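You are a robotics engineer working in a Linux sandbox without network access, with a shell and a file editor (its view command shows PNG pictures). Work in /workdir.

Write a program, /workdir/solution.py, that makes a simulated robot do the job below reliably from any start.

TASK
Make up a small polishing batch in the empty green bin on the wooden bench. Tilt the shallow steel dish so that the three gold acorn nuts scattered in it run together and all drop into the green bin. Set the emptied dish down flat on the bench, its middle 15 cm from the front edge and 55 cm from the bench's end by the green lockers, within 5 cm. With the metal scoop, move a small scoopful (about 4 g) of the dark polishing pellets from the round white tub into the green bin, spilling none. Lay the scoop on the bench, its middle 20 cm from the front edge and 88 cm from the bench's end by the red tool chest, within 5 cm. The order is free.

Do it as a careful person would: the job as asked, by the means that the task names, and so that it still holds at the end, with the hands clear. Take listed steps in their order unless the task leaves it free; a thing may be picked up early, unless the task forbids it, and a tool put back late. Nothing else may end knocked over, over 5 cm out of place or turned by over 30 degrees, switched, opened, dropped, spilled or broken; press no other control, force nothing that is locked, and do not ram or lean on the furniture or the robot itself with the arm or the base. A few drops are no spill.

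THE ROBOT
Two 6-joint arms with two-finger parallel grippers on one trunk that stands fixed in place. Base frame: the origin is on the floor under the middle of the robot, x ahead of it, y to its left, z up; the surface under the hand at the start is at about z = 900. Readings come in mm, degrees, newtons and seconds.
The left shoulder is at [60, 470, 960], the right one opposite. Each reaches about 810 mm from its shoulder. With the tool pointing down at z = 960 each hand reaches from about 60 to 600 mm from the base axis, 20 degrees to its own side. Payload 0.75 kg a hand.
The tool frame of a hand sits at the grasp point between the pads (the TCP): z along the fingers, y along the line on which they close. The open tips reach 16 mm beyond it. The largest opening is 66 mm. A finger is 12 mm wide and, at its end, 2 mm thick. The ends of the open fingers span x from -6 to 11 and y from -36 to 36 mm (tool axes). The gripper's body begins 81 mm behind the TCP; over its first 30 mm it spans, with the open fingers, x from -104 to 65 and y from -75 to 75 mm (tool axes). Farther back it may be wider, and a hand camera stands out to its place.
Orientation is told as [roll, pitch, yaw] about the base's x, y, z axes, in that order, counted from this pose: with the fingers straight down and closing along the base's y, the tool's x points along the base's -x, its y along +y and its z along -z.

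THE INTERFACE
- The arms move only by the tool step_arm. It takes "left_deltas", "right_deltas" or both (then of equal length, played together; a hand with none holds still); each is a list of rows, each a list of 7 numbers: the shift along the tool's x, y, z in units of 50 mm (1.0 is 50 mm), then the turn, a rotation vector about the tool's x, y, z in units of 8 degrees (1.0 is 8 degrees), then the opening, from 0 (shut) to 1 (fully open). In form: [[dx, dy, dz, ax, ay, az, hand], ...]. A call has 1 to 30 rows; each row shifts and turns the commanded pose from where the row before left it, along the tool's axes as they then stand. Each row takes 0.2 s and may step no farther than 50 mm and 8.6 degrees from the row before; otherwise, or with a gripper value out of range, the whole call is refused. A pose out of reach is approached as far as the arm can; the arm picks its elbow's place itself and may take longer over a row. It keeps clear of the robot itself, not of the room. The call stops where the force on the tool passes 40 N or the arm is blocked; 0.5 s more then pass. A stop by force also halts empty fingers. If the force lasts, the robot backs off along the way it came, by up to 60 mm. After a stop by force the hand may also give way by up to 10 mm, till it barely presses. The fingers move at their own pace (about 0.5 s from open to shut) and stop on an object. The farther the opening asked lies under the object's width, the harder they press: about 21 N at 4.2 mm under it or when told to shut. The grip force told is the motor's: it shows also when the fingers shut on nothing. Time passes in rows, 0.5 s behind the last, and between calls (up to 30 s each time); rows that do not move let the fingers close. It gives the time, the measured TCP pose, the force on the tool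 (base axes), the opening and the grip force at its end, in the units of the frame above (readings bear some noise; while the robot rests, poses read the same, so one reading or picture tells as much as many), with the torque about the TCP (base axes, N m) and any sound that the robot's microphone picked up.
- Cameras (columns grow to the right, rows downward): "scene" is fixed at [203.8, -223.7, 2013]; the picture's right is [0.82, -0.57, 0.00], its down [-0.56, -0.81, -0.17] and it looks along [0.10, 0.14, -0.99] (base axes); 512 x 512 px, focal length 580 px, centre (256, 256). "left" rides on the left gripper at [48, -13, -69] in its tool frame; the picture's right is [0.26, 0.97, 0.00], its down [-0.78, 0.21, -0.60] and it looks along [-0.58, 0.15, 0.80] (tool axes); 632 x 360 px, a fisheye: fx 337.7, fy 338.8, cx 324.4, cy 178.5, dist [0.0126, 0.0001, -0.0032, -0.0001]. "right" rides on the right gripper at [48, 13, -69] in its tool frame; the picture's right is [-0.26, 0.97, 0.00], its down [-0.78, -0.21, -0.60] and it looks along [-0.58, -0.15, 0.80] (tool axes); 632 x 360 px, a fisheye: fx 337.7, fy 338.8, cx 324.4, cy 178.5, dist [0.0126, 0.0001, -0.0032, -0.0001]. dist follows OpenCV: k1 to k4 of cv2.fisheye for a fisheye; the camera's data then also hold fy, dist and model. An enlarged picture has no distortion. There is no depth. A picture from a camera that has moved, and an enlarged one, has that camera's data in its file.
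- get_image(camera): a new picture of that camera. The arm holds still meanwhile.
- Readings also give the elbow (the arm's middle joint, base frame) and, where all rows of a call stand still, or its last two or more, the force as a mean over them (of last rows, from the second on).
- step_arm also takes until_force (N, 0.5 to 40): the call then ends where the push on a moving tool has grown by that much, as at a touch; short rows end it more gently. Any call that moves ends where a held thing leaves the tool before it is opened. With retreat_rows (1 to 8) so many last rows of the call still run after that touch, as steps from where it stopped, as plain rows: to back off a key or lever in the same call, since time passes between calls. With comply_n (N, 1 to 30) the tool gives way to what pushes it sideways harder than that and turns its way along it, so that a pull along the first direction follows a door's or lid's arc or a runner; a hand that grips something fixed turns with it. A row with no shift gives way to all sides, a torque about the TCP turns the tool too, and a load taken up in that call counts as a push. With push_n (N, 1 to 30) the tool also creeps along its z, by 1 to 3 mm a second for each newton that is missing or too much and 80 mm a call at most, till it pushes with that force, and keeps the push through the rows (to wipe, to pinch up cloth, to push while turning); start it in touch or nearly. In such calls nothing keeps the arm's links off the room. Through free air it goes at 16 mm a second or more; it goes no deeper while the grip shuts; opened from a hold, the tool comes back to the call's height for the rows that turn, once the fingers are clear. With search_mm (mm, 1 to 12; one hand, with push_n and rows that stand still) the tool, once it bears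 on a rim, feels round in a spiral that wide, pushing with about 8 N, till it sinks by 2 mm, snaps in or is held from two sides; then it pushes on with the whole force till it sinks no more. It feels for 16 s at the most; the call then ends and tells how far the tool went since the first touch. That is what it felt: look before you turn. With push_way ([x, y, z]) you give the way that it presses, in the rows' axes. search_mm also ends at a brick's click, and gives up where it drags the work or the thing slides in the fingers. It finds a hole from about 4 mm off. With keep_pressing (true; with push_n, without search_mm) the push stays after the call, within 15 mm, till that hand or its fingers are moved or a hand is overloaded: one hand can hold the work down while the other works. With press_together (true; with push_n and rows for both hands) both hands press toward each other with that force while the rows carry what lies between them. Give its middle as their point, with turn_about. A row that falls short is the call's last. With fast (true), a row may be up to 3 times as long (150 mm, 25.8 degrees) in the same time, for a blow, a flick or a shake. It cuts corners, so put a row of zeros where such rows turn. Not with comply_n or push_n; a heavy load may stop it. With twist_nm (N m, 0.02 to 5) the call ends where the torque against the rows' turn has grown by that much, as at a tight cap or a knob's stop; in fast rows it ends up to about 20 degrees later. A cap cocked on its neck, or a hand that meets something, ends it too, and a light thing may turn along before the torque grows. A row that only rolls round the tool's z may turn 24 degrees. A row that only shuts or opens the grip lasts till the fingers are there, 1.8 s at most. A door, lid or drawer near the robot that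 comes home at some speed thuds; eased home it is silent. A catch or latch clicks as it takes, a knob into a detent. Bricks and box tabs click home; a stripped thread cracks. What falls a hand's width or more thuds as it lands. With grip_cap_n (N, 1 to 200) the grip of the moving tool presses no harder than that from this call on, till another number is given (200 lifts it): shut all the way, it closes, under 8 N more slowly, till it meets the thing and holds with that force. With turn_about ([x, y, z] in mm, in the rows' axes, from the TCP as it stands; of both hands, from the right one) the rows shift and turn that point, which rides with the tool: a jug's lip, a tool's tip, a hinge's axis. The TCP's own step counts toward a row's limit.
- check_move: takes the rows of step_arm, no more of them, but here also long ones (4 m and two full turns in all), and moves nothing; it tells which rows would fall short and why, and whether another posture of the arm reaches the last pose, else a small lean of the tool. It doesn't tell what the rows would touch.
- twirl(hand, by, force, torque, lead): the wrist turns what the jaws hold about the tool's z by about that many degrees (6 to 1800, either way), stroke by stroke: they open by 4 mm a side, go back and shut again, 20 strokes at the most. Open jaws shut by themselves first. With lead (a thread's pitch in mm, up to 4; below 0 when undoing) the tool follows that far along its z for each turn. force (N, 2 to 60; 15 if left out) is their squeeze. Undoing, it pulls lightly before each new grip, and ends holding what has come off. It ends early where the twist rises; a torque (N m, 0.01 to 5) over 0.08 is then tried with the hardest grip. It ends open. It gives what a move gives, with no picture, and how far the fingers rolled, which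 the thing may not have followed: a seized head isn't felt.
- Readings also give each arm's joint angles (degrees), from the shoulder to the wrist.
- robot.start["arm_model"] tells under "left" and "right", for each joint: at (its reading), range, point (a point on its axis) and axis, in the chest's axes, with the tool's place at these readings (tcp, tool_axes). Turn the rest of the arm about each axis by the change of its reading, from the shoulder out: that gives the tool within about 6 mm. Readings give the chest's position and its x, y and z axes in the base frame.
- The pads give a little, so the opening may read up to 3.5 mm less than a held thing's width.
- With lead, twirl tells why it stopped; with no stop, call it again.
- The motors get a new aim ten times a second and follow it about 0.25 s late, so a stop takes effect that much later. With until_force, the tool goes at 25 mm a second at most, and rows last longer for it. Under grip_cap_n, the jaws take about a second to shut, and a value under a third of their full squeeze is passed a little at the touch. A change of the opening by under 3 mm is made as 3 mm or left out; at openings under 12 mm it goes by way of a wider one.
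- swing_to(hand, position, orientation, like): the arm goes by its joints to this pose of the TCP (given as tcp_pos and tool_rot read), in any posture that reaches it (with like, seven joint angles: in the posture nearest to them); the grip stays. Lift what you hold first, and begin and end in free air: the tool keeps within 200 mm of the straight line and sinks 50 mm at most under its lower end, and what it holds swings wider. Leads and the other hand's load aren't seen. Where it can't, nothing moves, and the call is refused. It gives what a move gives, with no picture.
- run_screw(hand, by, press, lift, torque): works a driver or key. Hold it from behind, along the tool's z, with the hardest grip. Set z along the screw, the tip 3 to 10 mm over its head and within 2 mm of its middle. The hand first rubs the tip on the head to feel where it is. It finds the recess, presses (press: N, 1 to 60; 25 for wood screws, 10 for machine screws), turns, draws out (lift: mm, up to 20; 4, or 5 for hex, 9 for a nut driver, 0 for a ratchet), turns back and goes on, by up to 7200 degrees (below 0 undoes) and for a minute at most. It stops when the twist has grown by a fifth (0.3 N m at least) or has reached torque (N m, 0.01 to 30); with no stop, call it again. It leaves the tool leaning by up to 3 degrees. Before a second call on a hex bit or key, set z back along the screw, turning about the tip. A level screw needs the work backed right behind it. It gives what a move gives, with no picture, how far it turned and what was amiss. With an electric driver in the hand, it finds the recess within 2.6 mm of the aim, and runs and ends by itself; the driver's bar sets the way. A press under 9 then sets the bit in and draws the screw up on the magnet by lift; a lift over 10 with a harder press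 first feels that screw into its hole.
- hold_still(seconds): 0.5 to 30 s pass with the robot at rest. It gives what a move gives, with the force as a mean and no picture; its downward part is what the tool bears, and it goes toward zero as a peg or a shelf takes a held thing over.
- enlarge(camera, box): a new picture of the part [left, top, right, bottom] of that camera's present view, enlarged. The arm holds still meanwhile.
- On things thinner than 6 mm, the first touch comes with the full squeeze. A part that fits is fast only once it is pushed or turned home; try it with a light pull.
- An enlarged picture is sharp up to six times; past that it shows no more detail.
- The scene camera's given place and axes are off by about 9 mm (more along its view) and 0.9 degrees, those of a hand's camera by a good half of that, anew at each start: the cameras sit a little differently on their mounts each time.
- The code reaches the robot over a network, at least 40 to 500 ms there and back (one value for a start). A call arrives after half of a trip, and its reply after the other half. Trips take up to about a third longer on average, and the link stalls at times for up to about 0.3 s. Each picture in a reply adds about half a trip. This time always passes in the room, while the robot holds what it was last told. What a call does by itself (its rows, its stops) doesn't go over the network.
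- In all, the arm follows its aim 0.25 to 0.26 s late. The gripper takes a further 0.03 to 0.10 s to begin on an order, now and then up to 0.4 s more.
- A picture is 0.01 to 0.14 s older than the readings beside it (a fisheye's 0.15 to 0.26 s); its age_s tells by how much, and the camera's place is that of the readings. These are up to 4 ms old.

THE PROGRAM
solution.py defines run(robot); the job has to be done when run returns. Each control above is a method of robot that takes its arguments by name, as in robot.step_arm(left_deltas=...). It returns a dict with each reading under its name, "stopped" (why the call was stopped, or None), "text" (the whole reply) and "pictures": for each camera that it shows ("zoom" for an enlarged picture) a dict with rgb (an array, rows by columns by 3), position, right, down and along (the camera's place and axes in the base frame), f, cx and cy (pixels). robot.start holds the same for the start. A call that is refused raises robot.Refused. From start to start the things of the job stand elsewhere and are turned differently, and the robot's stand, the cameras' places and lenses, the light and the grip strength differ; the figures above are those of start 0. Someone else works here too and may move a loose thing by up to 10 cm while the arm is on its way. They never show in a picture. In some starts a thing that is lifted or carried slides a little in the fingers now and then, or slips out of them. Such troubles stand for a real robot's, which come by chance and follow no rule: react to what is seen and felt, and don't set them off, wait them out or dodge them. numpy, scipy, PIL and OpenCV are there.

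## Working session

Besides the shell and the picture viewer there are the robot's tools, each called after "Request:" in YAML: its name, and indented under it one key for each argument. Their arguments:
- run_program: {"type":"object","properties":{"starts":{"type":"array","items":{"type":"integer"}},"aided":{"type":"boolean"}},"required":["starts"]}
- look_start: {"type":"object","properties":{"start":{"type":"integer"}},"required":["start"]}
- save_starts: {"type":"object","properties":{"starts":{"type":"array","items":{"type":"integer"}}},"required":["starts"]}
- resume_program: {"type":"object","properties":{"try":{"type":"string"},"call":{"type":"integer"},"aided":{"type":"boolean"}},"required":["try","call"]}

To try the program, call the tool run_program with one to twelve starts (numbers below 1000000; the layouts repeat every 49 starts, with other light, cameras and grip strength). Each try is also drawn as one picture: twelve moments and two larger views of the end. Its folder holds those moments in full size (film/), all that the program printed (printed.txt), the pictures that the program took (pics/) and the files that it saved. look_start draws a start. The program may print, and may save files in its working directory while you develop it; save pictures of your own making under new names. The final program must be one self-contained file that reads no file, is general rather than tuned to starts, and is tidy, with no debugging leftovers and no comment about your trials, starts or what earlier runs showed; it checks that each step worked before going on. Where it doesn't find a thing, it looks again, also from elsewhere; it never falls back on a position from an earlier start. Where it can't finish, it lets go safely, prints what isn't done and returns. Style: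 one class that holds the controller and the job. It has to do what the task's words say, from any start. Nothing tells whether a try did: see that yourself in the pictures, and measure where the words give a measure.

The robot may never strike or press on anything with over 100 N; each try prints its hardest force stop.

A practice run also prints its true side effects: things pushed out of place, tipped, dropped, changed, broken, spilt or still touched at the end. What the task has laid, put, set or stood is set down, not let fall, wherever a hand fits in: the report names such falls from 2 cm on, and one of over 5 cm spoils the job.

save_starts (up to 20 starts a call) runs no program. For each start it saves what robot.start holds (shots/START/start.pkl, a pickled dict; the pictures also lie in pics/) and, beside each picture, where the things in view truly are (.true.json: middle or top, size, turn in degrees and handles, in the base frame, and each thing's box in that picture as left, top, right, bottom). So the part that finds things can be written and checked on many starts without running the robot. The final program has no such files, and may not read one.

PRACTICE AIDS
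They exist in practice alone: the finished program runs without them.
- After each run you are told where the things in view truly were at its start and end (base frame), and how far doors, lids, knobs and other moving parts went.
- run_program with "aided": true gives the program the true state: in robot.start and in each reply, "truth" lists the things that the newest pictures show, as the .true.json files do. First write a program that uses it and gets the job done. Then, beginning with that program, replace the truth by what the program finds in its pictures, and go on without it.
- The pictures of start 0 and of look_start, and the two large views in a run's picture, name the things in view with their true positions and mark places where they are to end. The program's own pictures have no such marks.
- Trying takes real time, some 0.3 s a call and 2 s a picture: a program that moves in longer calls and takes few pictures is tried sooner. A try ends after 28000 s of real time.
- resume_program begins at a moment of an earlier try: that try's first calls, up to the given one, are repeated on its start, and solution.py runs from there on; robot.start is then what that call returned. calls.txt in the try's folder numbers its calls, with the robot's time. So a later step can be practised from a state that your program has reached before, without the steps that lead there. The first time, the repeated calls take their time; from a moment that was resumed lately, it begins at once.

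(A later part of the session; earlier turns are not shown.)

View /workdir/dev/m.png

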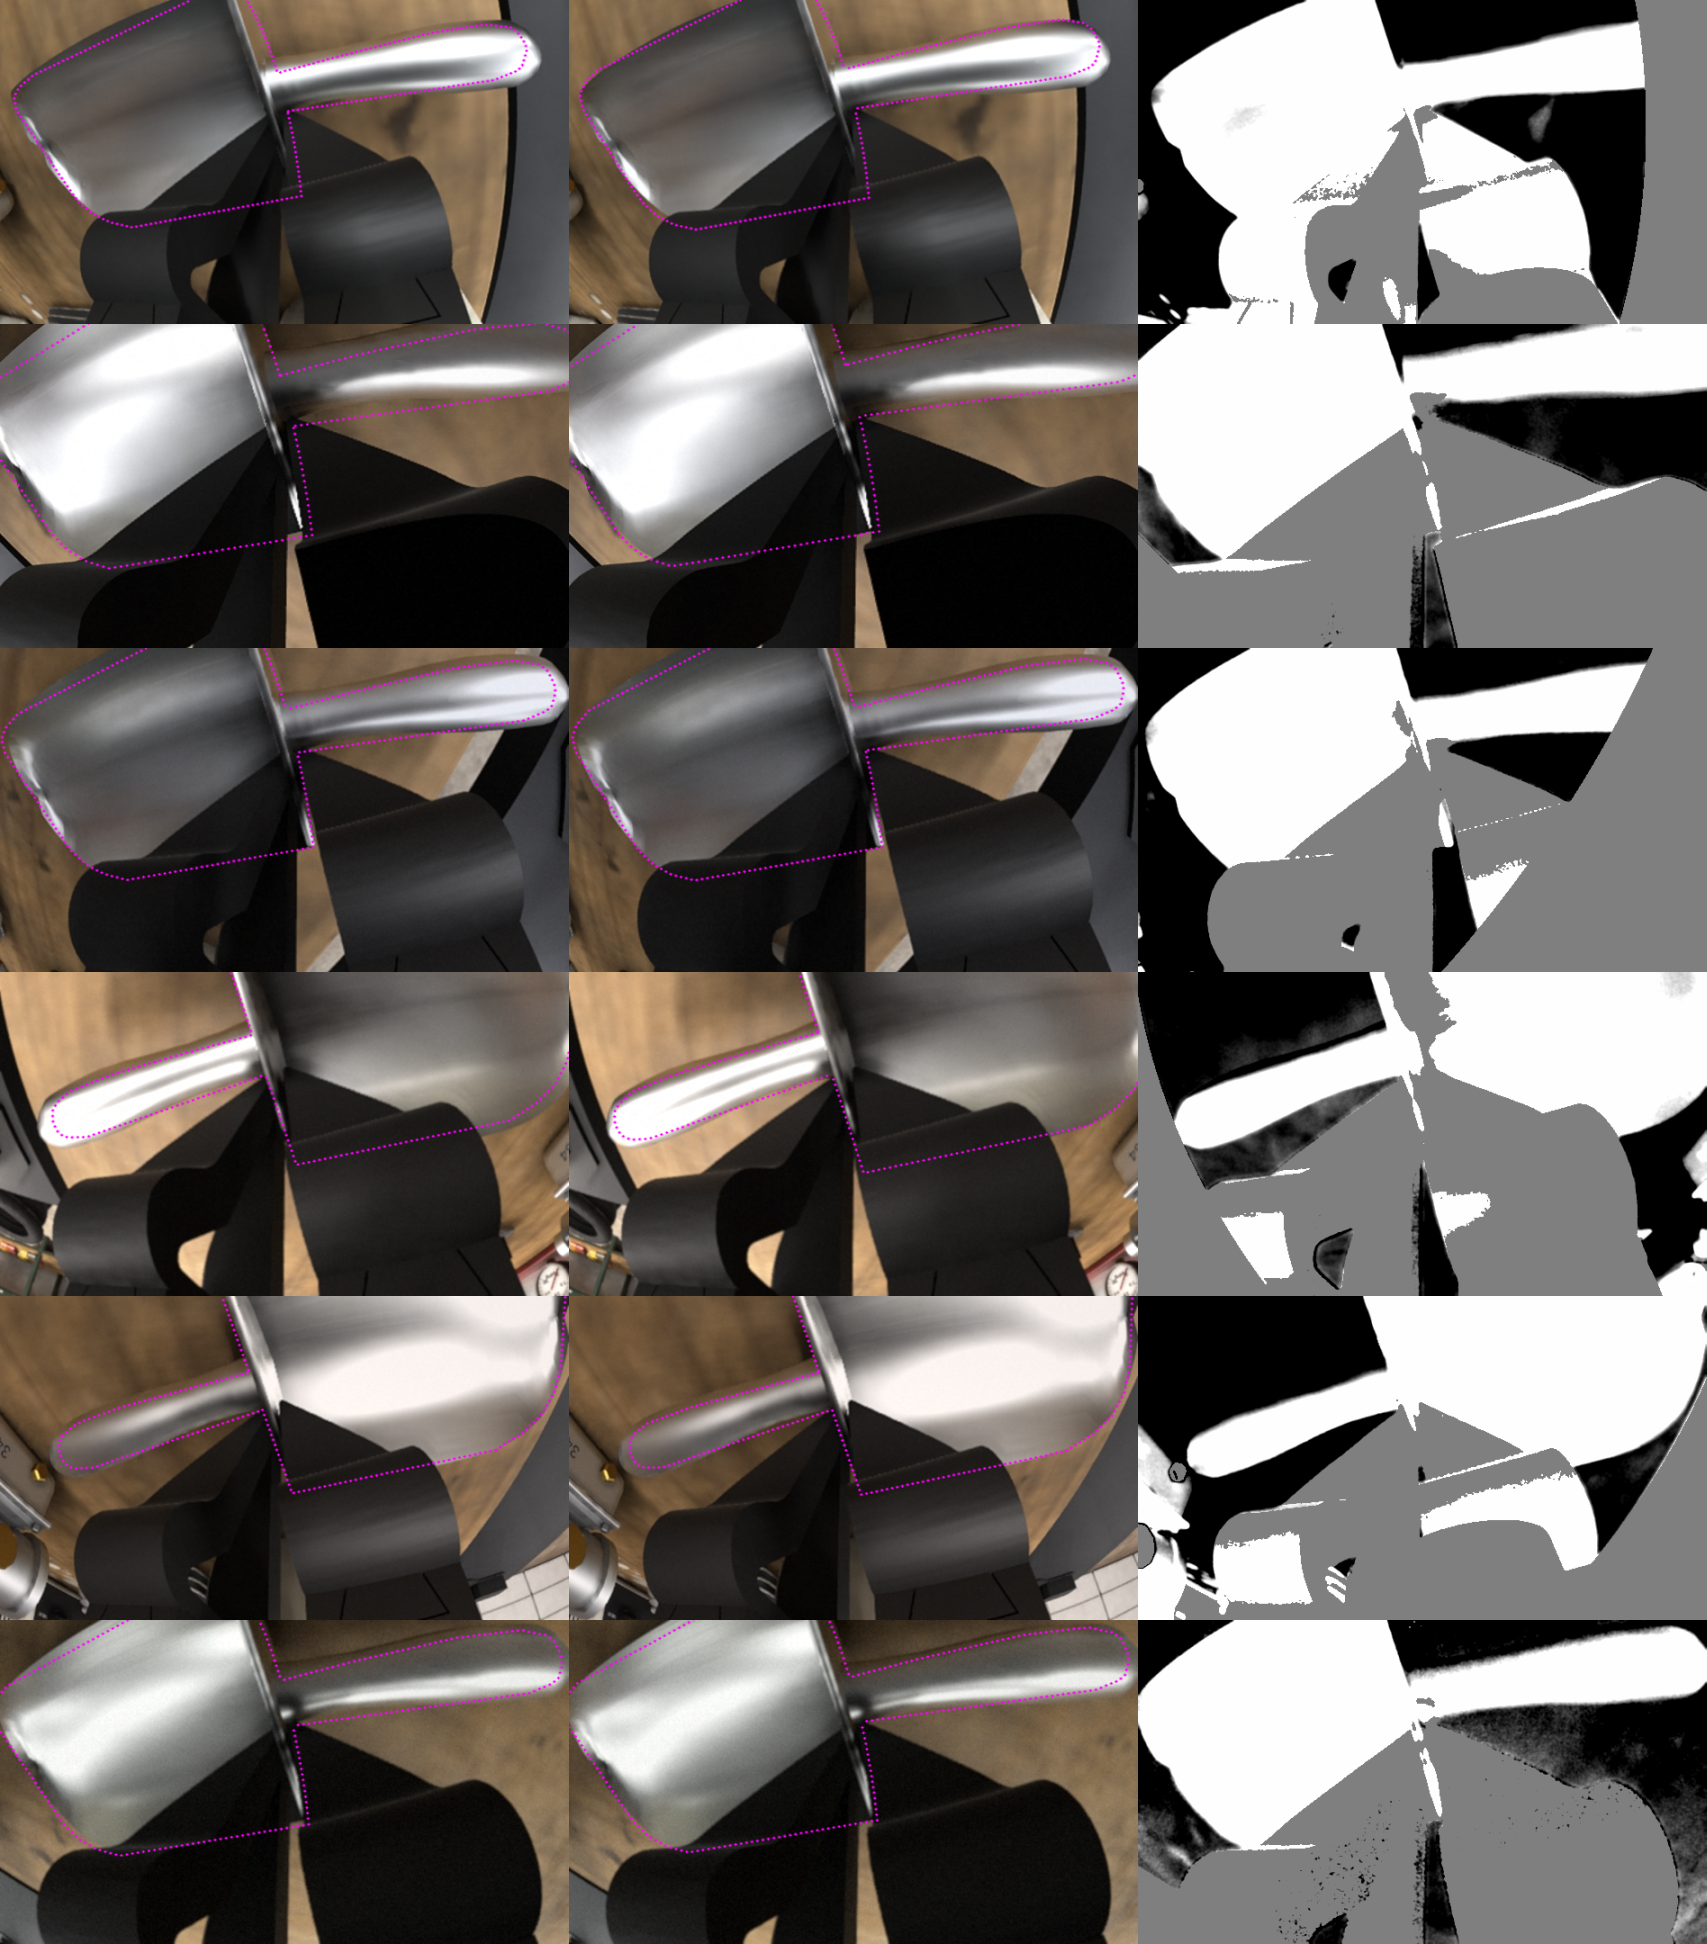

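```bash
cd /workdir/src; ls -la; cat build.sh; cat a_geom.py a_shapes.py
```

```text
total 100
drwxr-xr-x 2 agent agent  4096 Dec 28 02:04 .
drwxr-xr-x 9 agent agent  4096 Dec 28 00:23 ..
-rw-r--r-- 1 agent agent  5325 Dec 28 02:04 a_geom.py
-rw-r--r-- 1 agent agent  2157 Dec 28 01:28 a_shapes.py
-rw-r--r-- 1 agent agent 10442 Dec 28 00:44 b_vision.py
-rwxr-xr-x 1 agent agent   179 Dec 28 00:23 build.sh
-rw-r--r-- 1 agent agent 16041 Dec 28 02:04 c_core.py
-rw-r--r-- 1 agent agent  4467 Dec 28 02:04 c_pick.py
-rw-r--r-- 1 agent agent  1340 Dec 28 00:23 harness.py
-rw-r--r-- 1 agent agent   694 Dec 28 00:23 x1.py
-rw-r--r-- 1 agent agent  1095 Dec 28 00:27 x2.py
-rw-r--r-- 1 agent agent   961 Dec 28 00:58 x3.py
-rw-r--r-- 1 agent agent  2308 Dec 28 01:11 x4.py
-rw-r--r-- 1 agent agent  2041 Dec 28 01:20 x5.py
-rw-r--r-- 1 agent agent  1354 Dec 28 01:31 x6.py
-rw-r--r-- 1 agent agent  2597 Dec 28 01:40 x7.py
-rw-r--r-- 1 agent agent  2403 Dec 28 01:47 x8.py
-rw-r--r-- 1 agent agent  1328 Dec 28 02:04 x9.py
#!/bin/bash
cd /workdir/src; cat a_geom.py a_shapes.py b_vision.py c_*.py > ../dev/lib.py
cat ../dev/lib.py harness.py "$@" > ../solution.py; python3 -m py_compile ../solution.py
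"""Make up a polishing batch: a scoopful of pellets and three nuts go into the green bin.

The cameras and the arms' joints are first calibrated against the grain of the bench top. Things are
then found by fitting their outlines to the pictures, and are looked at again before each contact.
Lengths are in mm and angles in degrees; a pose is a pair (position, rotation matrix) in the base frame.
"""
from itertools import product
from types import SimpleNamespace

import cv2
import numpy as np
from scipy.optimize import least_squares, minimize
from scipy.spatial.transform import Rotation

BENCH, CLUTTER_TOP = 900.0, 1040.0
UP = np.array([0.0, 0.0, 1.0])
DOWN = np.diag([-1.0, 1.0, -1.0])  # the tool pointing straight down

# The arms. Joint values are (yaw, shoulder, elbow, roll, pitch, twist); postures are the right arm's.
SHOULDER = {"left": np.array([60.0, 470.0, 960.0]), "right": np.array([60.0, -470.0, 960.0])}
MIRROR = {"left": np.array([-1, 1, 1, -1, 1, -1]), "right": np.ones(6)}
UPPER_ARM, FOREARM, HAND, CRANK = 305.9, 300.0, 200.0, 11.3
JOINT_LOW = np.array([-170, -100, 10, -170, -103, -170])
JOINT_HIGH = np.array([170, 68, 165, 170, 124, 170])
FRICTION_LOW = np.array([-0.25, -1.2, -0.6, -0.3, -0.5, -0.25])  # how far each joint trails its aim
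FRICTION_HIGH = np.array([0.25, 0.35, 0.6, 0.3, 0.5, 0.25])
PARKED = np.array([-55, -30, 85, 0, 110, 0])
FLIP_POSTURE = np.array([10, -35, 115, 90, 25, 0])
CALIBRATION_POSTURES = np.array([[-15, -10, 100, 35, 95, -35], [55, -15, 105, -50, 90, -115],
                                 [45, -10, 90, -45, 95, 10], [50, -5, 92, -20, 95, 110],
                                 [-35, -40, 120, 40, 80, 115], [-20, 22, 60, 55, 115, 95]])
END_POSTURE = {"left": np.array([-10, -3, 64, -16, 113, 65]), "right": np.array([-42, 10, 48, -18, 98, 32])}
GRIPPER = np.array([[x, y, z] for x in (-104, -50, 0, 65) for y in (-28, 28) for z in (-81, -125)]
                   + [[x, y, z] for x in (-30, 35) for y in (-55, 55) for z in (-81, -111)]
                   + [[x, y, z] for x in (-40, 40) for y in (-40, 40) for z in (-160, -230)], float)

# A flat map of the bench's front part.
CELL = 2.0
MAP = np.stack(np.meshgrid(np.arange(150, 850, CELL), np.arange(-800, 800, CELL), [BENCH], indexing="ij"),
               -1)[:, :, 0]


def spin(vector):
    return Rotation.from_rotvec(np.radians(vector)).as_matrix()


def spin_of(rotation):
    return np.degrees(Rotation.from_matrix(rotation).as_rotvec())


def rx(angle):
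    c, s = np.cos(np.radians(angle)), np.sin(np.radians(angle))
    return np.array([[1, 0, 0], [0, c, -s], [0, s, c]])


def ry(angle):
    c, s = np.cos(np.radians(angle)), np.sin(np.radians(angle))
    return np.array([[c, 0, s], [0, 1, 0], [-s, 0, c]])


def rz(angle):
    c, s = np.cos(np.radians(angle)), np.sin(np.radians(angle))
    return np.array([[c, -s, 0], [s, c, 0], [0, 0, 1]])


def bearing(vector):
    return np.degrees(np.arctan2(vector[1], vector[0]))


def place(pose, points):
    return pose[0] + np.asarray(points, float) @ pose[1].T


def chain(first, second):
    return place(first, second[0]), first[1] @ second[1]


def inverse(pose):
    return -pose[1].T @ pose[0], pose[1].T


def shifted(pose, shift):
    return pose[0] + shift, pose[1]


def tool_pose(hand, q):
    upper, fore = rz(q[0]) @ ry(q[1] + CRANK), rz(q[0]) @ ry(q[1] + q[2])
    tool = fore @ rz(q[3]) @ ry(q[4]) @ rz(q[5])
    return SHOULDER[hand] + UPPER_ARM * upper[:, 2] + FOREARM * fore[:, 2] + HAND * tool[:, 2], tool


def joints_for(hand, pose, bend=1):
    """The joint values that bring the tool to a pose; bend is the sign of the wrist's pitch."""
    wrist = pose[0] - HAND * pose[1][:, 2] - SHOULDER[hand]
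    span = np.clip(np.linalg.norm(wrist), 20, UPPER_ARM + FOREARM - 0.01)
    lean = np.arctan2(np.hypot(*wrist[:2]), wrist[2])
    upper = np.degrees(lean - np.arccos((UPPER_ARM ** 2 + span ** 2 - FOREARM ** 2) / (2 * UPPER_ARM * span)))
    fore = np.degrees(lean + np.arccos((FOREARM ** 2 + span ** 2 - UPPER_ARM ** 2) / (2 * FOREARM * span)))
    m = (rz(bearing(wrist)) @ ry(fore)).T @ pose[1]
    return np.array([bearing(wrist), upper - CRANK, fore - upper + CRANK, bearing(bend * m[:, 2]),
                     bend * np.degrees(np.arccos(np.clip(m[2, 2], -1, 1))), bearing(bend * m[2, :2] * [-1, 1])])


def between(poses, step=30.0, swing=6.0):
    """The poses after the first, filled in so that no step is longer or turns farther than given."""
    path = []
    for (p0, r0), (p1, r1) in zip(poses, poses[1:]):
        turn = spin_of(r0.T @ r1)
        count = int(np.ceil(max(np.linalg.norm(p1 - p0) / step, np.linalg.norm(turn) / swing, 1)))
        path += [(p0 + (p1 - p0) * k / count, r0 @ spin(turn * k / count)) for k in range(1, count + 1)]
    return path


def ease(hand, poses, bend=1):
    """How far the arm stays from its joints' limits and its full length along a way; below zero it falls short."""
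    poses = poses[:1] + between(poses, 40, 12)
    q = np.array([joints_for(hand, pose, bend) for pose in poses])
    if len(q) > 1 and np.abs(np.diff(q, axis=0)).max() > 90:
        return -90.0
    span = max(np.linalg.norm(p - HAND * r[:, 2] - SHOULDER[hand]) for p, r in poses)
    return min((q - JOINT_LOW).min(), (JOINT_HIGH - q).min(), np.abs(q[:, 4]).min() - 12, UPPER_ARM + FOREARM - span)


def box(length, width, height):
    along = np.linspace(-0.5, 0.5, 7)
    ring = [(a, b) for a in along for b in along if 0.5 in (abs(a), abs(b))]
    return np.array([[a * length, b * width, z] for a, b in ring for z in (0, height)])


def cone(foot, rim, height):
    return np.array([rz(a) @ [r, 0, z] for a in range(0, 360, 10) for r, z in ((foot, 0), (rim, height))])


def trough(*sections):
    """Points on arcs across the x axis, each given as (x, half the width, height of its ends)."""
    across = np.linspace(-1, 1, 13)
    return np.array([[x, width * np.sin(1.3 * a) / np.sin(1.3), 2 + (height - 2) * (1 - np.cos(1.3 * a)) / 0.73]
                     for x, width, height in sections for a in across])


def rod(height, *sections):
    return np.array([[x, 0, height] + rx(a) @ [0, 0, r] for x, r in sections for a in range(0, 360, 30)])


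# The things as convex parts; each has its origin on the bench under its middle, the scoop its nose at +x.
BOWL = trough((-23, 36, 33), (53, 37.5, 33), (70, 37, 28), (85, 35, 22), (97, 29, 16), (105, 20, 10), (109.5, 7, 4))
HANDLE = rod(25, (-109.5, 3), (-105, 7.5), (-95, 9.3), (-75, 8.7), (-45, 6.7), (-23, 6))
SHAPES = {"tub": [cone(74, 84, 80)], "bin": [box(160, 110, 60)], "dish": [box(120, 150, 25)], "scoop": [BOWL, HANDLE]}
# Steel walls mirror the bench, so only what lies within their rim is sure to look like steel.
FACES = {**SHAPES, "dish": [box(120, 150, 25)[1::2]],
         "scoop": [np.vstack([BOWL[::13], BOWL[12::13], BOWL[-13:]]), HANDLE]}
SYMMETRY = {"tub": 1, "bin": 180, "dish": 180, "scoop": 360}


NOSE, SCOOP_AXIS = np.array([109.0, 0.0, 0.0]), np.array([0.0, 0.0, 37.0])
SCOOP_OPENING = 0.35


def scoop_grasp(side, lean, turn):
    """The tool pinching the bowl's flat back wall beside the handle, where the scoop cannot droop."""
    return np.array([-22.0, side * (18 + 0.2 * lean), 33 - 0.15 * lean]), rx(-side * lean) @ rz(turn) @ DOWN


def scoop_at(nose, heading, pitch, slant=0):
    """The scoop's pose with its nose at a place; a positive pitch has the nose down."""
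    rotation = rz(heading) @ ry(pitch) @ rz(slant)
    return nose - rotation @ NOSE, rotation
```

```bash
cd /workdir/src; cat b_vision.py
```

```text
def lens(view, angle):
    return angle * (1 + np.polyval([*view.dist[::-1], 0], angle * angle))


def project(view, points, pose=None):
    position, rotation = pose or view.pose
    d = (np.asarray(points, float) - position) @ rotation
    off_axis = np.hypot(d[..., 0], d[..., 1]) + 1e-9
    if view.dist is None:
        scale = 1 / np.maximum(d[..., 2], 1e-3)
    else:
        scale = lens(view, np.arctan2(off_axis, d[..., 2])) / off_axis
    return np.clip(view.centre + view.focal * d[..., :2] * scale[..., None], -3000, 3000)


def rays(view, pixels):
    """Directions in the camera's own axes."""
    m = (np.asarray(pixels, float) - view.centre) / view.focal
    radius = np.linalg.norm(m, axis=-1, keepdims=True) + 1e-9
    angle = np.arctan(radius)
    if view.dist is not None:
        for _ in range(6):
            angle = angle + radius - lens(view, angle)
    return np.concatenate([m / radius * np.sin(angle), np.cos(angle)], -1)


def landing(pose, directions, height=BENCH):
    d = directions @ pose[1].T
    return pose[0] + d * (height - pose[0][2]) / np.minimum(d[..., 2:], -1e-3)


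def sample(view, image, points, pose=None):
    pixels = project(view, points, pose).astype(np.float32).reshape(-1, np.shape(points)[-2], 2)
    return cv2.remap(image.astype(np.float32), pixels, None, cv2.INTER_LINEAR).reshape(np.shape(points)[:-1])


def nudged(pose, change):
    return pose[0] + change[:3], spin(change[3:]) @ pose[1]


def blur(image, sigma):
    return cv2.GaussianBlur(image.astype(np.float32), (0, 0), sigma)


def tones(rgb):
    """Warmth, greenness and lightness of each pixel, on a logarithmic scale."""
    red, green, blue = np.log(blur(rgb, 0.8) + 6).transpose(2, 0, 1)
    return np.dstack([red - blue, green - (red + blue) / 2, (red + green + blue) / 3])


def wood_tone(tone):
    """The commonest brown among the pixels."""
    brown = tone[(np.abs(tone - [0.8, 0.05, 4.7]) < [0.45, 0.12, 0.9]).all(-1)]
    if len(brown) < 500:
        raise RuntimeError("a camera does not see the bench")
    middle = np.median(brown, 0)
    return np.median(brown[(np.abs(brown - middle) < [0.15, 0.07, 0.6]).all(-1)], 0)


def is_wood(view):
    warm, green, light = view.tone.transpose(2, 0, 1)
    return (np.abs(warm) < 0.2) & (np.abs(green) < 0.07) & (light > -0.9) & (light < 0.5)


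def grain(view, pose):
    """The wood's pattern as the view shows it on the map, and where it shows it."""
    wood = cv2.morphologyEx(is_wood(view).astype(np.uint8), cv2.MORPH_CLOSE, np.ones((3, 3)))
    wood = cv2.erode(wood, np.ones((7, 7)), borderValue=0)
    d = MAP - pose[0]
    reach = np.linalg.norm(d, axis=2)
    sharp = (reach ** 2 < -3.5 * d[..., 2] * view.focal[0]) & (d @ pose[1][:, 2] > 0.3 * reach)
    seen = ((sample(view, wood, MAP, pose) > 0.99) & sharp).astype(np.float32)
    light = sample(view, view.tone[..., 2], MAP, pose) * seen
    fine, coarse = (blur(light, sigma) / (blur(seen, sigma) + 1e-4) for sigma in (1.2, 6))
    return np.tanh((fine - coarse) / 0.06) * seen, seen


def match_grain(view, pose, reference, reach, half=22):
    """Pairs of rays of the view and the points of the reference map that show the same grain."""
    def correlate(area, patch):
        return cv2.matchTemplate(area, patch, cv2.TM_CCORR)

    pattern, seen = grain(view, pose)
    n = int(reach / CELL)
    known_pattern, known = (np.pad(image, n) for image in reference)
    here, there = [], []
    for i in range(0, len(MAP) - 2 * half, half):
        for j in range(0, MAP.shape[1] - 2 * half, half):
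            box = np.s_[i:i + 2 * half, j:j + 2 * half]
            wide = np.s_[i:i + 2 * (half + n), j:j + 2 * (half + n)]
            patch, mask = pattern[box], seen[box]
            if mask.mean() < 0.5:
                continue
            power = correlate(known_pattern[wide] ** 2, mask) * correlate(known[wide], patch ** 2)
            shared = np.minimum(1, correlate(known[wide], mask) / (0.4 * mask.size))
            score = correlate(known_pattern[wide], patch) / np.sqrt(np.maximum(power, 1e-3)) * shared
            k, l = np.unravel_index(score.argmax(), score.shape)
            if score[k, l] > 0.5 and 0 < min(k, l) and max(k, l) < 2 * n:
                peak = [0.5 * (a - c) / (a - 2 * b + c - 1e-9)
                        for a, b, c in (score[k - 1:k + 2, l], score[k, l - 1:l + 2])]
                here.append(MAP[box][mask > 0].mean(0))
                there.append(here[-1] + CELL * np.array([k - n + peak[0], l - n + peak[1], 0]))
    return (np.reshape(here, (-1, 3)) - pose[0]) @ pose[1], np.reshape(there, (-1, 3))


def register(view, reference):
    """Those matches of a hand's view with the map that agree on one place of its camera."""
    def misses(change):
        return (landing(nudged(view.pose, change), directions) - points)[:, :2]

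    change, leeway = np.zeros(6), np.array([20, 20, 20, 4, 4, 4])
    for reach, scatter in ((80, 6), (20, 2), (8, 1)):
        directions, points = match_grain(view, nudged(view.pose, change), reference, reach)
        if len(points) < 8:
            return directions[:0], points[:0]
        for scale in (4 * scatter, scatter):
            change = least_squares(lambda x: np.append(misses(x), x / leeway), change, loss="cauchy",
                                   f_scale=scale, x_scale=leeway).x
    good = np.linalg.norm(misses(change), axis=1) < 2.5
    good &= good.mean() > 0.6 and good.sum() >= 8
    return directions[good], points[good]


def ground_at(x, y):
    return np.stack(np.meshgrid(x, y, [BENCH], indexing="ij"), -1)[:, :, 0]


def fill(shape, outlines):
    mask = np.zeros(shape[:2], np.uint8)
    for outline in outlines:
        cv2.fillConvexPoly(mask, cv2.convexHull(np.round(outline * 16).astype(np.int32)), 1, cv2.LINE_8, 4)
    return mask


def silhouette(view, name, pose):
    return fill(view.tone.shape, [project(view, place(pose, part)) for part in SHAPES[name]])


def contour(view, parts, pose, spacing=4.0):
    """Pixels along the outline of some convex parts in a view, with their outward normals one mm long."""
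    hulls = [cv2.convexHull(project(view, place(pose, part)).astype(np.float32))[:, 0] for part in parts]
    pixels_per_mm = view.focal[0] / np.linalg.norm(pose[0] - view.pose[0])
    points, normals = [], []
    for hull in hulls:
        sides = np.roll(hull, -1, 0) - hull
        lengths = np.linalg.norm(sides, axis=1) + 1e-9
        ends = np.cumsum(lengths)
        along = np.linspace(0, ends[-1], 1 + int(ends[-1] / (spacing * pixels_per_mm)), endpoint=False)
        k = np.searchsorted(ends, along, side="right")
        points.append(hull[k] + sides[k] * (1 - (ends[k] - along) / lengths[k])[:, None])
        normals.append(sides[k, ::-1] * [1, -1] / lengths[k, None] * pixels_per_mm)
    points, normals = np.concatenate(points), np.concatenate(normals)
    outer = np.ones(len(points), bool)
    for hull in hulls if len(hulls) > 1 else []:
        sides, offsets = np.roll(hull, -1, 0) - hull, (points + normals)[:, None] - hull
        outer &= (sides[:, 0] * offsets[..., 1] - sides[:, 1] * offsets[..., 0] < 0).any(1)
    return points[outer], normals[outer]


def flanks(view, evidence, name, pose, depths):
    """The evidence just inside the outline of a thing's face, and just outside that of its body."""
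    sides = []
    for parts, sign in ((FACES[name], -1), (SHAPES[name], 1)):
        points, normals = contour(view, parts, pose)
        pixels = points[:, None] + sign * normals[:, None] * np.array(depths)[:, None]
        sides.append(cv2.remap(evidence, pixels.astype(np.float32), None, cv2.INTER_LINEAR).mean(1))
    return sides


def fit_outline(name, sights, pose_of, steps, leeway=None):
    """Vary a thing's pose till its outline parts it best from its ground in all (view, evidence) pairs.

    Gives the pose and the shares of the outline that the pictures confirm and that they deny.
    """
    def cost(x, depths):
        sides = [flanks(*sight, name, pose_of(x), depths) for sight in sights]
        doubt = 0 if leeway is None else 0.02 * np.sum((x / leeway) ** 2)
        return sum(outside.mean() - inside.mean() for inside, outside in sides) + doubt

    x = np.zeros(len(steps))
    for depths, size in (([2, 5, 9, 14], 1.0), ([0.7, 1.5, 3, 5], 0.4), ([0.5, 1, 2], 0.15)):
        simplex = x + np.vstack([0 * x, np.diag(steps)]) * size
        x = minimize(cost, x, args=(depths,), method="Nelder-Mead",
                     options=dict(initial_simplex=simplex, xatol=0.3 * size, fatol=0.01)).x
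    return (pose_of(x), *agreement(name, sights, pose_of(x)))


def agreement(name, sights, pose):
    sides = [flanks(*sight, name, pose, [4, 6]) for sight in sights]
    confirmed = [min(np.mean(inside > 0.3), np.mean(outside < -0.3)) for inside, outside in sides]
    denied = [np.mean(inside < -0.3) for inside, _ in sides]
    return max(confirmed), max(denied)


def candidates(name, sights, count=3):
    """The likeliest poses of a thing anywhere on the map."""
    height = max(part[:, 2].max() for part in SHAPES[name]) / 2
    ground = (MAP + height * UP)[::2, ::2]
    evidence = np.clip(sum(sample(view, image, ground) for view, image in sights), -1, 3)
    headings = np.arange(0, SYMMETRY[name], 8)
    scores = []
    for heading in headings:
        body = fill((71, 71), [(part @ rz(heading).T)[:, 1::-1] / (2 * CELL) + 35 for part in SHAPES[name]])
        rim = cv2.dilate(body, np.ones((9, 9))) - body
        scores.append(cv2.filter2D(evidence, -1, body / body.sum() - rim / rim.sum(),
                                   borderType=cv2.BORDER_CONSTANT))
    best, turned = np.max(scores, 0), np.argmax(scores, 0)
    poses = []
    for _ in range(count):
        cell = np.unravel_index(best.argmax(), best.shape)
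        poses.append((ground[cell] - height * UP, rz(headings[turned[cell]])))
        best[np.linalg.norm(ground - ground[cell], axis=2) < 50] = -9
    return poses


def edge_along(found, seen, coordinates, width):
    """Where along the first axis the share of found among the seen cells rises, or None without a clear rise."""
    found, seen = (np.convolve(cells.sum(1), np.ones(width), "valid") for cells in (found * seen, seen))
    share = np.where(seen > 10 * width, found / np.maximum(seen, 1), np.nan)
    rise = np.nan_to_num(share[width:] - share[:-width])
    k = rise.argmax()
    return coordinates[k + width - 1:k + width + 1].mean() if rise[k] > 0.4 else None
```

```bash
cd /workdir/src; cat c_core.py
```

```text
class Job:
    """The controller of both arms and the job that they do."""

    def __init__(self, robot):
        self.robot = robot
        self.now = robot.start
        self.jaws = {hand: 1.0 for hand in SHOULDER}
        self.lead = {hand: np.zeros(6) for hand in SHOULDER}
        self.zero = {hand: np.zeros(6) for hand in SHOULDER}
        self.mount = {camera: np.zeros(6) for camera in ("scene", *SHOULDER)}
        self.wood, self.wide, self.things, self.held = {}, {}, {}, {}
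        self.matches, self.pattern = [], None
        self.front, self.ends = -np.inf, {}

    # ---- moving

    def read_pose(self, hand):
        roll, pitch, yaw = self.now[hand + "_tool_rot"]
        return np.array(self.now[hand + "_tcp_pos"], float), rz(yaw) @ ry(pitch) @ rx(roll) @ DOWN

    def bend(self, hand):
        return 1 if self.now[hand + "_joint angles"][5] > 0 else -1

    def read_joints(self, hand):
        return joints_for(hand, self.read_pose(hand), self.bend(hand))

    def joints(self, hand):
        return self.read_joints(hand) + self.zero[hand]

    def pose(self, hand):
        return tool_pose(hand, self.joints(hand))

    def rows(self, hand, path):
        """Rows that take the joints through a path, each joint aimed ahead by what its friction holds back."""
        q = self.joints(hand)
        aims = [tool_pose(hand, q - self.zero[hand] + self.lead[hand])]
        for goal in path:
            self.lead[hand] = np.clip(self.lead[hand] + 4 * (goal - q), FRICTION_LOW, FRICTION_HIGH)
            aims.append(tool_pose(hand, goal - self.zero[hand] + self.lead[hand]))
            q = goal
        aims = aims[:1] + between(aims, 48, 8.4)
        steps = [chain(inverse(a), b) for a, b in zip(aims, aims[1:])]
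        return [[*(shift / 50).tolist(), *(spin_of(turn) / 8).tolist(), self.jaws[hand]] for shift, turn in steps]

    def play(self, paths, **options):
        """Follow a joint path with each hand named; tells whether they were followed to the end."""
        rows = {hand: self.rows(hand, path) for hand, path in paths.items()}
        count = max(map(len, rows.values()))
        for hand in rows:
            rows[hand] += [[0.0] * 6 + [self.jaws[hand]]] * (count - len(rows[hand]))
        for first in range(0, count, 30):
            self.now = self.robot.step_arm(**{hand + "_deltas": rows[hand][first:first + 30] for hand in rows},
                                           **options)
            if self.now["stopped"]:
                self.lead.update({hand: np.zeros(6) for hand in rows})
                return False
        return True

    def move(self, hand, *poses, step=30.0, swing=6.0, **options):
        """Take the tool along straight lines through the poses."""
        path = between([self.pose(hand), *poses], step, swing)
        return self.play({hand: [joints_for(hand, pose, self.bend(hand)) for pose in path]}, **options)

    def settle(self, hand, pose, within=1.5):
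        for _ in range(3):
            shift, turn = chain(inverse(self.pose(hand)), pose)
            if np.linalg.norm(shift) < within and np.linalg.norm(spin_of(turn)) < 0.6 * within:
                break
            self.move(hand, pose)

    def swing(self, goals):
        """Take each hand named straight to a set of joint values."""
        paths = {}
        for hand, goal in goals.items():
            q = self.joints(hand)
            paths[hand] = np.linspace(q, goal, 2 + int(np.abs(goal - q).max() / 6))[1:]
        return self.play(paths)

    def bend_wrist(self, hand, bend):
        """Bring the wrist's pitch to the given sign, high over the bench."""
        if bend != self.bend(hand):
            self.swing({hand: FLIP_POSTURE * MIRROR[hand] * [1, 1, 1, 1, -bend, 1]})
            q = self.read_joints(hand) * [1, 1, 1, 1, -1, 1]
            position, rotation = tool_pose(hand, q)
            angles = Rotation.from_matrix(rotation @ DOWN).as_euler("xyz", degrees=True)
            self.now = self.robot.swing_to(hand=hand, position=position.tolist(), orientation=angles.tolist(),
                                           like=np.insert(q, 2, 0).tolist())
            self.lead[hand] = np.zeros(6)

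    def overhead(self, hand, pose):
        """The pose raised over the clutter, as far as the arm reaches."""
        raised = [shifted(pose, max(height - pose[0][2], 0) * UP) for height in (1110, 1070, 1030)]
        return next((high for high in raised if ease(hand, [pose, high], self.bend(hand)) > 3), pose)

    def travel(self, hand, pose):
        """Take the empty hand up, across and down to a pose."""
        self.move(hand, self.overhead(hand, self.pose(hand)))
        self.swing({hand: joints_for(hand, self.overhead(hand, pose))})
        self.move(hand, pose)

    def park(self, hand):
        if np.abs(self.joints(hand) - PARKED * MIRROR[hand]).max() > 10:
            self.move(hand, self.overhead(hand, self.pose(hand)))
            self.swing({hand: PARKED * MIRROR[hand]})

    def grip(self, hand, opening):
        """Set the jaws and give the width that they come to."""
        self.jaws[hand] = opening
        self.now = self.robot.step_arm(**{hand + "_deltas": [[0.0] * 6 + [opening]] * 2})
        return self.now[hand + "_width"]

    # ---- seeing

    def camera_pose(self, view, zero, mount):
        if view.camera == "scene":
            return nudged(view.given, mount)
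        return chain(tool_pose(view.camera, view.joints + zero), nudged(view.given, mount))

    def correct(self, view):
        view.pose = self.camera_pose(view, self.zero.get(view.camera), self.mount[view.camera])
        return view

    def view_of(self, camera, picture):
        axes = np.transpose([picture["right"], picture["down"], picture["along"]])
        view = SimpleNamespace(camera=camera, tone=tones(picture["rgb"]),
                               given=(np.array(picture["position"], float), Rotation.from_matrix(axes).as_matrix()),
                               focal=np.array([picture["f"], picture.get("fy", picture["f"])]),
                               centre=np.array([picture["cx"], picture["cy"]]),
                               dist=picture["dist"] if picture.get("model") == "fisheye" else None)
        if camera != "scene":
            view.joints = self.read_joints(camera)
            view.given = chain(inverse(self.read_pose(camera)), view.given)
        if camera not in self.wood:
            self.wood[camera] = wood_tone(view.tone)
        view.tone = view.tone - self.wood[camera]
        return self.correct(view)

    def look(self, camera):
        self.wide[camera] = self.view_of(camera, self.robot.get_image(camera=camera)["pictures"][camera])
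        return self.wide[camera]

    def look_at(self, camera, point, radius):
        """An enlarged picture of what lies within a radius of a point."""
        wide = self.wide[camera]
        if camera != "scene":
            wide.joints = self.read_joints(camera)
        self.correct(wide)
        size = np.array(wide.tone.shape[1::-1])
        half = np.minimum(size / size.min() * radius * wide.focal[0] / np.linalg.norm(point - wide.pose[0]), size / 2)
        middle = np.clip(project(wide, point), half, size - half)
        reply = self.robot.enlarge(camera=camera, box=[int(v) for v in (*(middle - half), *(middle + half))])
        return self.view_of(camera, reply["pictures"]["zoom"])

    def map_grain(self):
        self.look("scene")
        tiles = [self.look_at("scene", np.array([480, y, BENCH]), 250) for y in (-480, -160, 160, 480)]
        patterns, seen = np.sum([grain(tile, tile.pose) for tile in tiles], 0)
        self.pattern = (patterns / np.maximum(seen, 1), np.minimum(seen, 1)), tiles[0].pose, self.wide["scene"]

    def add_matches(self, view):
        reference, mapped_from, _ = self.pattern
        directions, points = register(view, reference)
        if len(points):
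            self.matches.append((view, directions, (points - mapped_from[0]) @ mapped_from[1], mapped_from))

    def calibrate(self):
        """Find the joints' zero errors and the cameras' true places that make all matches of grain agree."""
        def misses(x):
            zero, mount = dict(left=x[:6], right=x[6:12]), dict(left=x[12:18], right=x[18:24])
            scene = nudged(self.wide["scene"].given, x[24:])
            gaps = [(landing(self.camera_pose(view, zero[view.camera], mount[view.camera]), directions)
                     - landing(scene, from_above))[:, :2] for view, directions, from_above, _ in self.matches]
            return np.append(np.concatenate(gaps) / 3, x / leeway)

        for hand in SHOULDER:
            if sum(view.camera == hand for view, *_ in self.matches) < 4:
                return False
        leeway = np.array([1.5, 1, 1, 3, 2.5, 2.5] * 2 + [5, 5, 7, 0.6, 0.6, 0.6] * 2 + [8, 8, 14, 0.8, 0.8, 0.8])
        fit = least_squares(misses, np.zeros(30), x_scale=leeway, loss="soft_l1", ftol=1e-4)
        self.zero = dict(left=fit.x[:6], right=fit.x[6:12])
        self.mount = dict(left=fit.x[12:18], right=fit.x[18:24], scene=fit.x[24:])
        self.misfit = 3 * np.median(np.abs(fit.fun[:-30]))
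        return self.misfit < 2.5

    def measure_front(self):
        view = self.look("scene")
        front = edge_along(sample(view, is_wood(view), MAP[:150]),
                           sample(view, np.ones(view.tone.shape[:2]), MAP[:150]), MAP[:, 0, 0], 10)
        if front is None:
            raise RuntimeError("the bench's front edge was not found")
        self.front = front

    def measure_end(self, hand):
        """Where the wood ends on a hand's side, if its camera shows that."""
        view, y = self.look(hand), np.sign(SHOULDER[hand][1]) * np.arange(1600, 500, -CELL)
        ground = ground_at(self.front + np.arange(15, 120, CELL), y).transpose(1, 0, 2)
        lit, warm = sample(view, view.tone[..., 2] > -0.9, ground) > 0.99, sample(view, view.tone[..., 0], ground)
        wood = lit & (np.abs(warm) < 0.2)
        return edge_along(np.abs(warm - np.median(warm[wood])) < 0.14, lit, y, 20) if wood.sum() > 500 else None

    def survey(self):
        """Calibrate, and measure where the bench begins and ends."""
        self.swing({hand: PARKED * MIRROR[hand] for hand in SHOULDER})
        self.map_grain()
        for shift in ([0, 0, 0, 0, 0, 0], [12, 4, -4, 0, 0, 25], [-12, 8, -8, 0, 0, -25]):
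            for posture in CALIBRATION_POSTURES:
                self.swing({hand: (posture + shift) * MIRROR[hand] for hand in SHOULDER})
                for hand in SHOULDER:
                    self.add_matches(self.look(hand))
            if self.calibrate():
                break
        else:
            raise RuntimeError("the cameras could not be calibrated")
        self.swing({hand: PARKED * MIRROR[hand] for hand in SHOULDER})
        self.measure_front()
        for shift in ([0, 0, 0, 0, 0, 0], [0, 0, 0, 0, -8, 30], [-10, 0, 0, 0, -8, -30]):
            missing = [hand for hand in SHOULDER if self.ends.get(hand) is None]
            if missing:
                self.swing({hand: (END_POSTURE[hand] + shift) * MIRROR[hand] for hand in missing})
                self.ends.update({hand: self.measure_end(hand) for hand in missing})
        self.swing({hand: PARKED * MIRROR[hand] for hand in SHOULDER})
        if None in self.ends.values():
            raise RuntimeError("the bench's ends were not found")

    def evidence(self, view, name):
        """For each pixel +1 where it looks like the thing, -1 where it is bare bench, and else 0."""
        warm, green, light = view.tone.transpose(2, 0, 1)
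        other = np.clip((-warm - 0.24) / 0.12, -1, 1)
        if name == "bin":
            return np.where((green > 0.15) | (other < 0), np.clip((green - 0.25) / 0.15, -1, 1), 0).astype(np.float32)
        image = np.where((green > 0.3) | ((light < -0.95) & (other > 0)), 0, other)
        image[(warm > 0.15) & (green > 0.08)] = name == "dish"
        if name == "tub":
            image[(blur(green, 2) > 0.03) & (green < 0.3) & (other > 0) & (light < -0.3)] = 3
        rows, columns = np.mgrid[:len(image), :image.shape[1]]
        image[landing(view.pose, rays(view, np.dstack([columns, rows])))[..., 0] < self.front + 2] = 0
        for thing, pose in self.things.items():
            if thing != name and thing != "bin" and name != "tub":
                image[(silhouette(view, thing, pose) > 0) & (image > 0)] = 0
        return image.astype(np.float32)

    def fit_on_bench(self, name, sights, guess):
        """Fit a thing's place and heading, and how far the scoop lies rolled on its round bottom."""
        def pose_of(x):
            dx, dy, turn, roll = np.pad(x, (0, 4 - len(x)))
            rotation = rz(bearing(guess[1][:, 0]) + turn) @ rx(roll)
            return np.append(place(guess, SCOOP_AXIS)[:2] + [dx, dy], BENCH + SCOOP_AXIS[2]) - rotation @ SCOOP_AXIS, rotation

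        sights = [(view, np.minimum(image, 1)) for view, image in sights]
        count = {"tub": 2, "scoop": 4}.get(name, 3)
        return fit_outline(name, sights, pose_of, [6, 6, 5, 15][:count], np.array([200, 200, 200, 30])[:count])

    def find(self, name, hands=()):
        """Look for a thing with the scene camera and the hands' cameras: where it was, then all over the bench."""
        known = self.things.pop(name, None)
        from_hands = [(view, self.evidence(view, name)) for view in map(self.look, hands)]
        for anew in (False, True)[known is None:]:
            if anew:
                view = self.look("scene")
                sights = [(view, self.evidence(view, name))] + from_hands
                known, confirmed, denied = max((self.fit_on_bench(name, sights, guess)
                                                for guess in candidates(name, sights)),
                                               key=lambda fit: fit[1] - 3 * fit[2])
            view = self.look_at("scene", known[0], 160)
            pose, confirmed, denied = self.fit_on_bench(name, [(view, self.evidence(view, name))] + from_hands, known)
            self.quality = confirmed, denied
            if confirmed > 0.35 and denied < 0.12:
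                self.things[name] = pose
                return pose
        return None

    def search(self, name, hand):
        """Find a thing with the given hand out of the way, if need be from several places."""
        self.park(hand)
        pose = self.find(name)
        for posture in CALIBRATION_POSTURES:
            if pose is None:
                self.swing({hand: posture * MIRROR[hand]})
                pose = self.find(name, [hand])
        if pose is None:
            raise RuntimeError(f"the {name} was not found")
        self.park(hand)
        return pose

    def map_clutter(self):
        """Note how far each pixel of the scene camera lies from anything on the bench that is not of the job."""
        view = self.look("scene")
        rows, columns = np.mgrid[:len(view.tone), :view.tone.shape[1]]
        taken = ~is_wood(view) & (landing(view.pose, rays(view, np.dstack([columns, rows])))[..., 0] > self.front + 8)
        for name, pose in self.things.items():
            taken &= cv2.dilate(silhouette(view, name, pose), np.ones((7, 7))) == 0
        taken = cv2.morphologyEx(taken.astype(np.uint8), cv2.MORPH_OPEN, np.ones((4, 4)))
        self.clutter = view, cv2.distanceTransform(1 - taken, cv2.DIST_L2, 3) * (view.pose[0][2] - BENCH) / view.focal[0]

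    def clearance(self, points, *ignored):
        view, room = self.clutter
        pixels = np.clip(project(view, points), 0, len(room) - 1).astype(int)
        gaps = [np.maximum(room[pixels[:, 1], pixels[:, 0]], points[:, 2] - CLUTTER_TOP)]
        for name in set(self.things) - set(ignored):
            x, y, z = np.abs(place(inverse(self.things[name]), points)).T
            length, width, height = SHAPES[name][0].max(0)
            across = np.hypot(x, y) - length if name == "tub" else np.maximum(x - length, y - width)
            gaps.append(np.maximum(across, z - height))
        return np.min(gaps)
```

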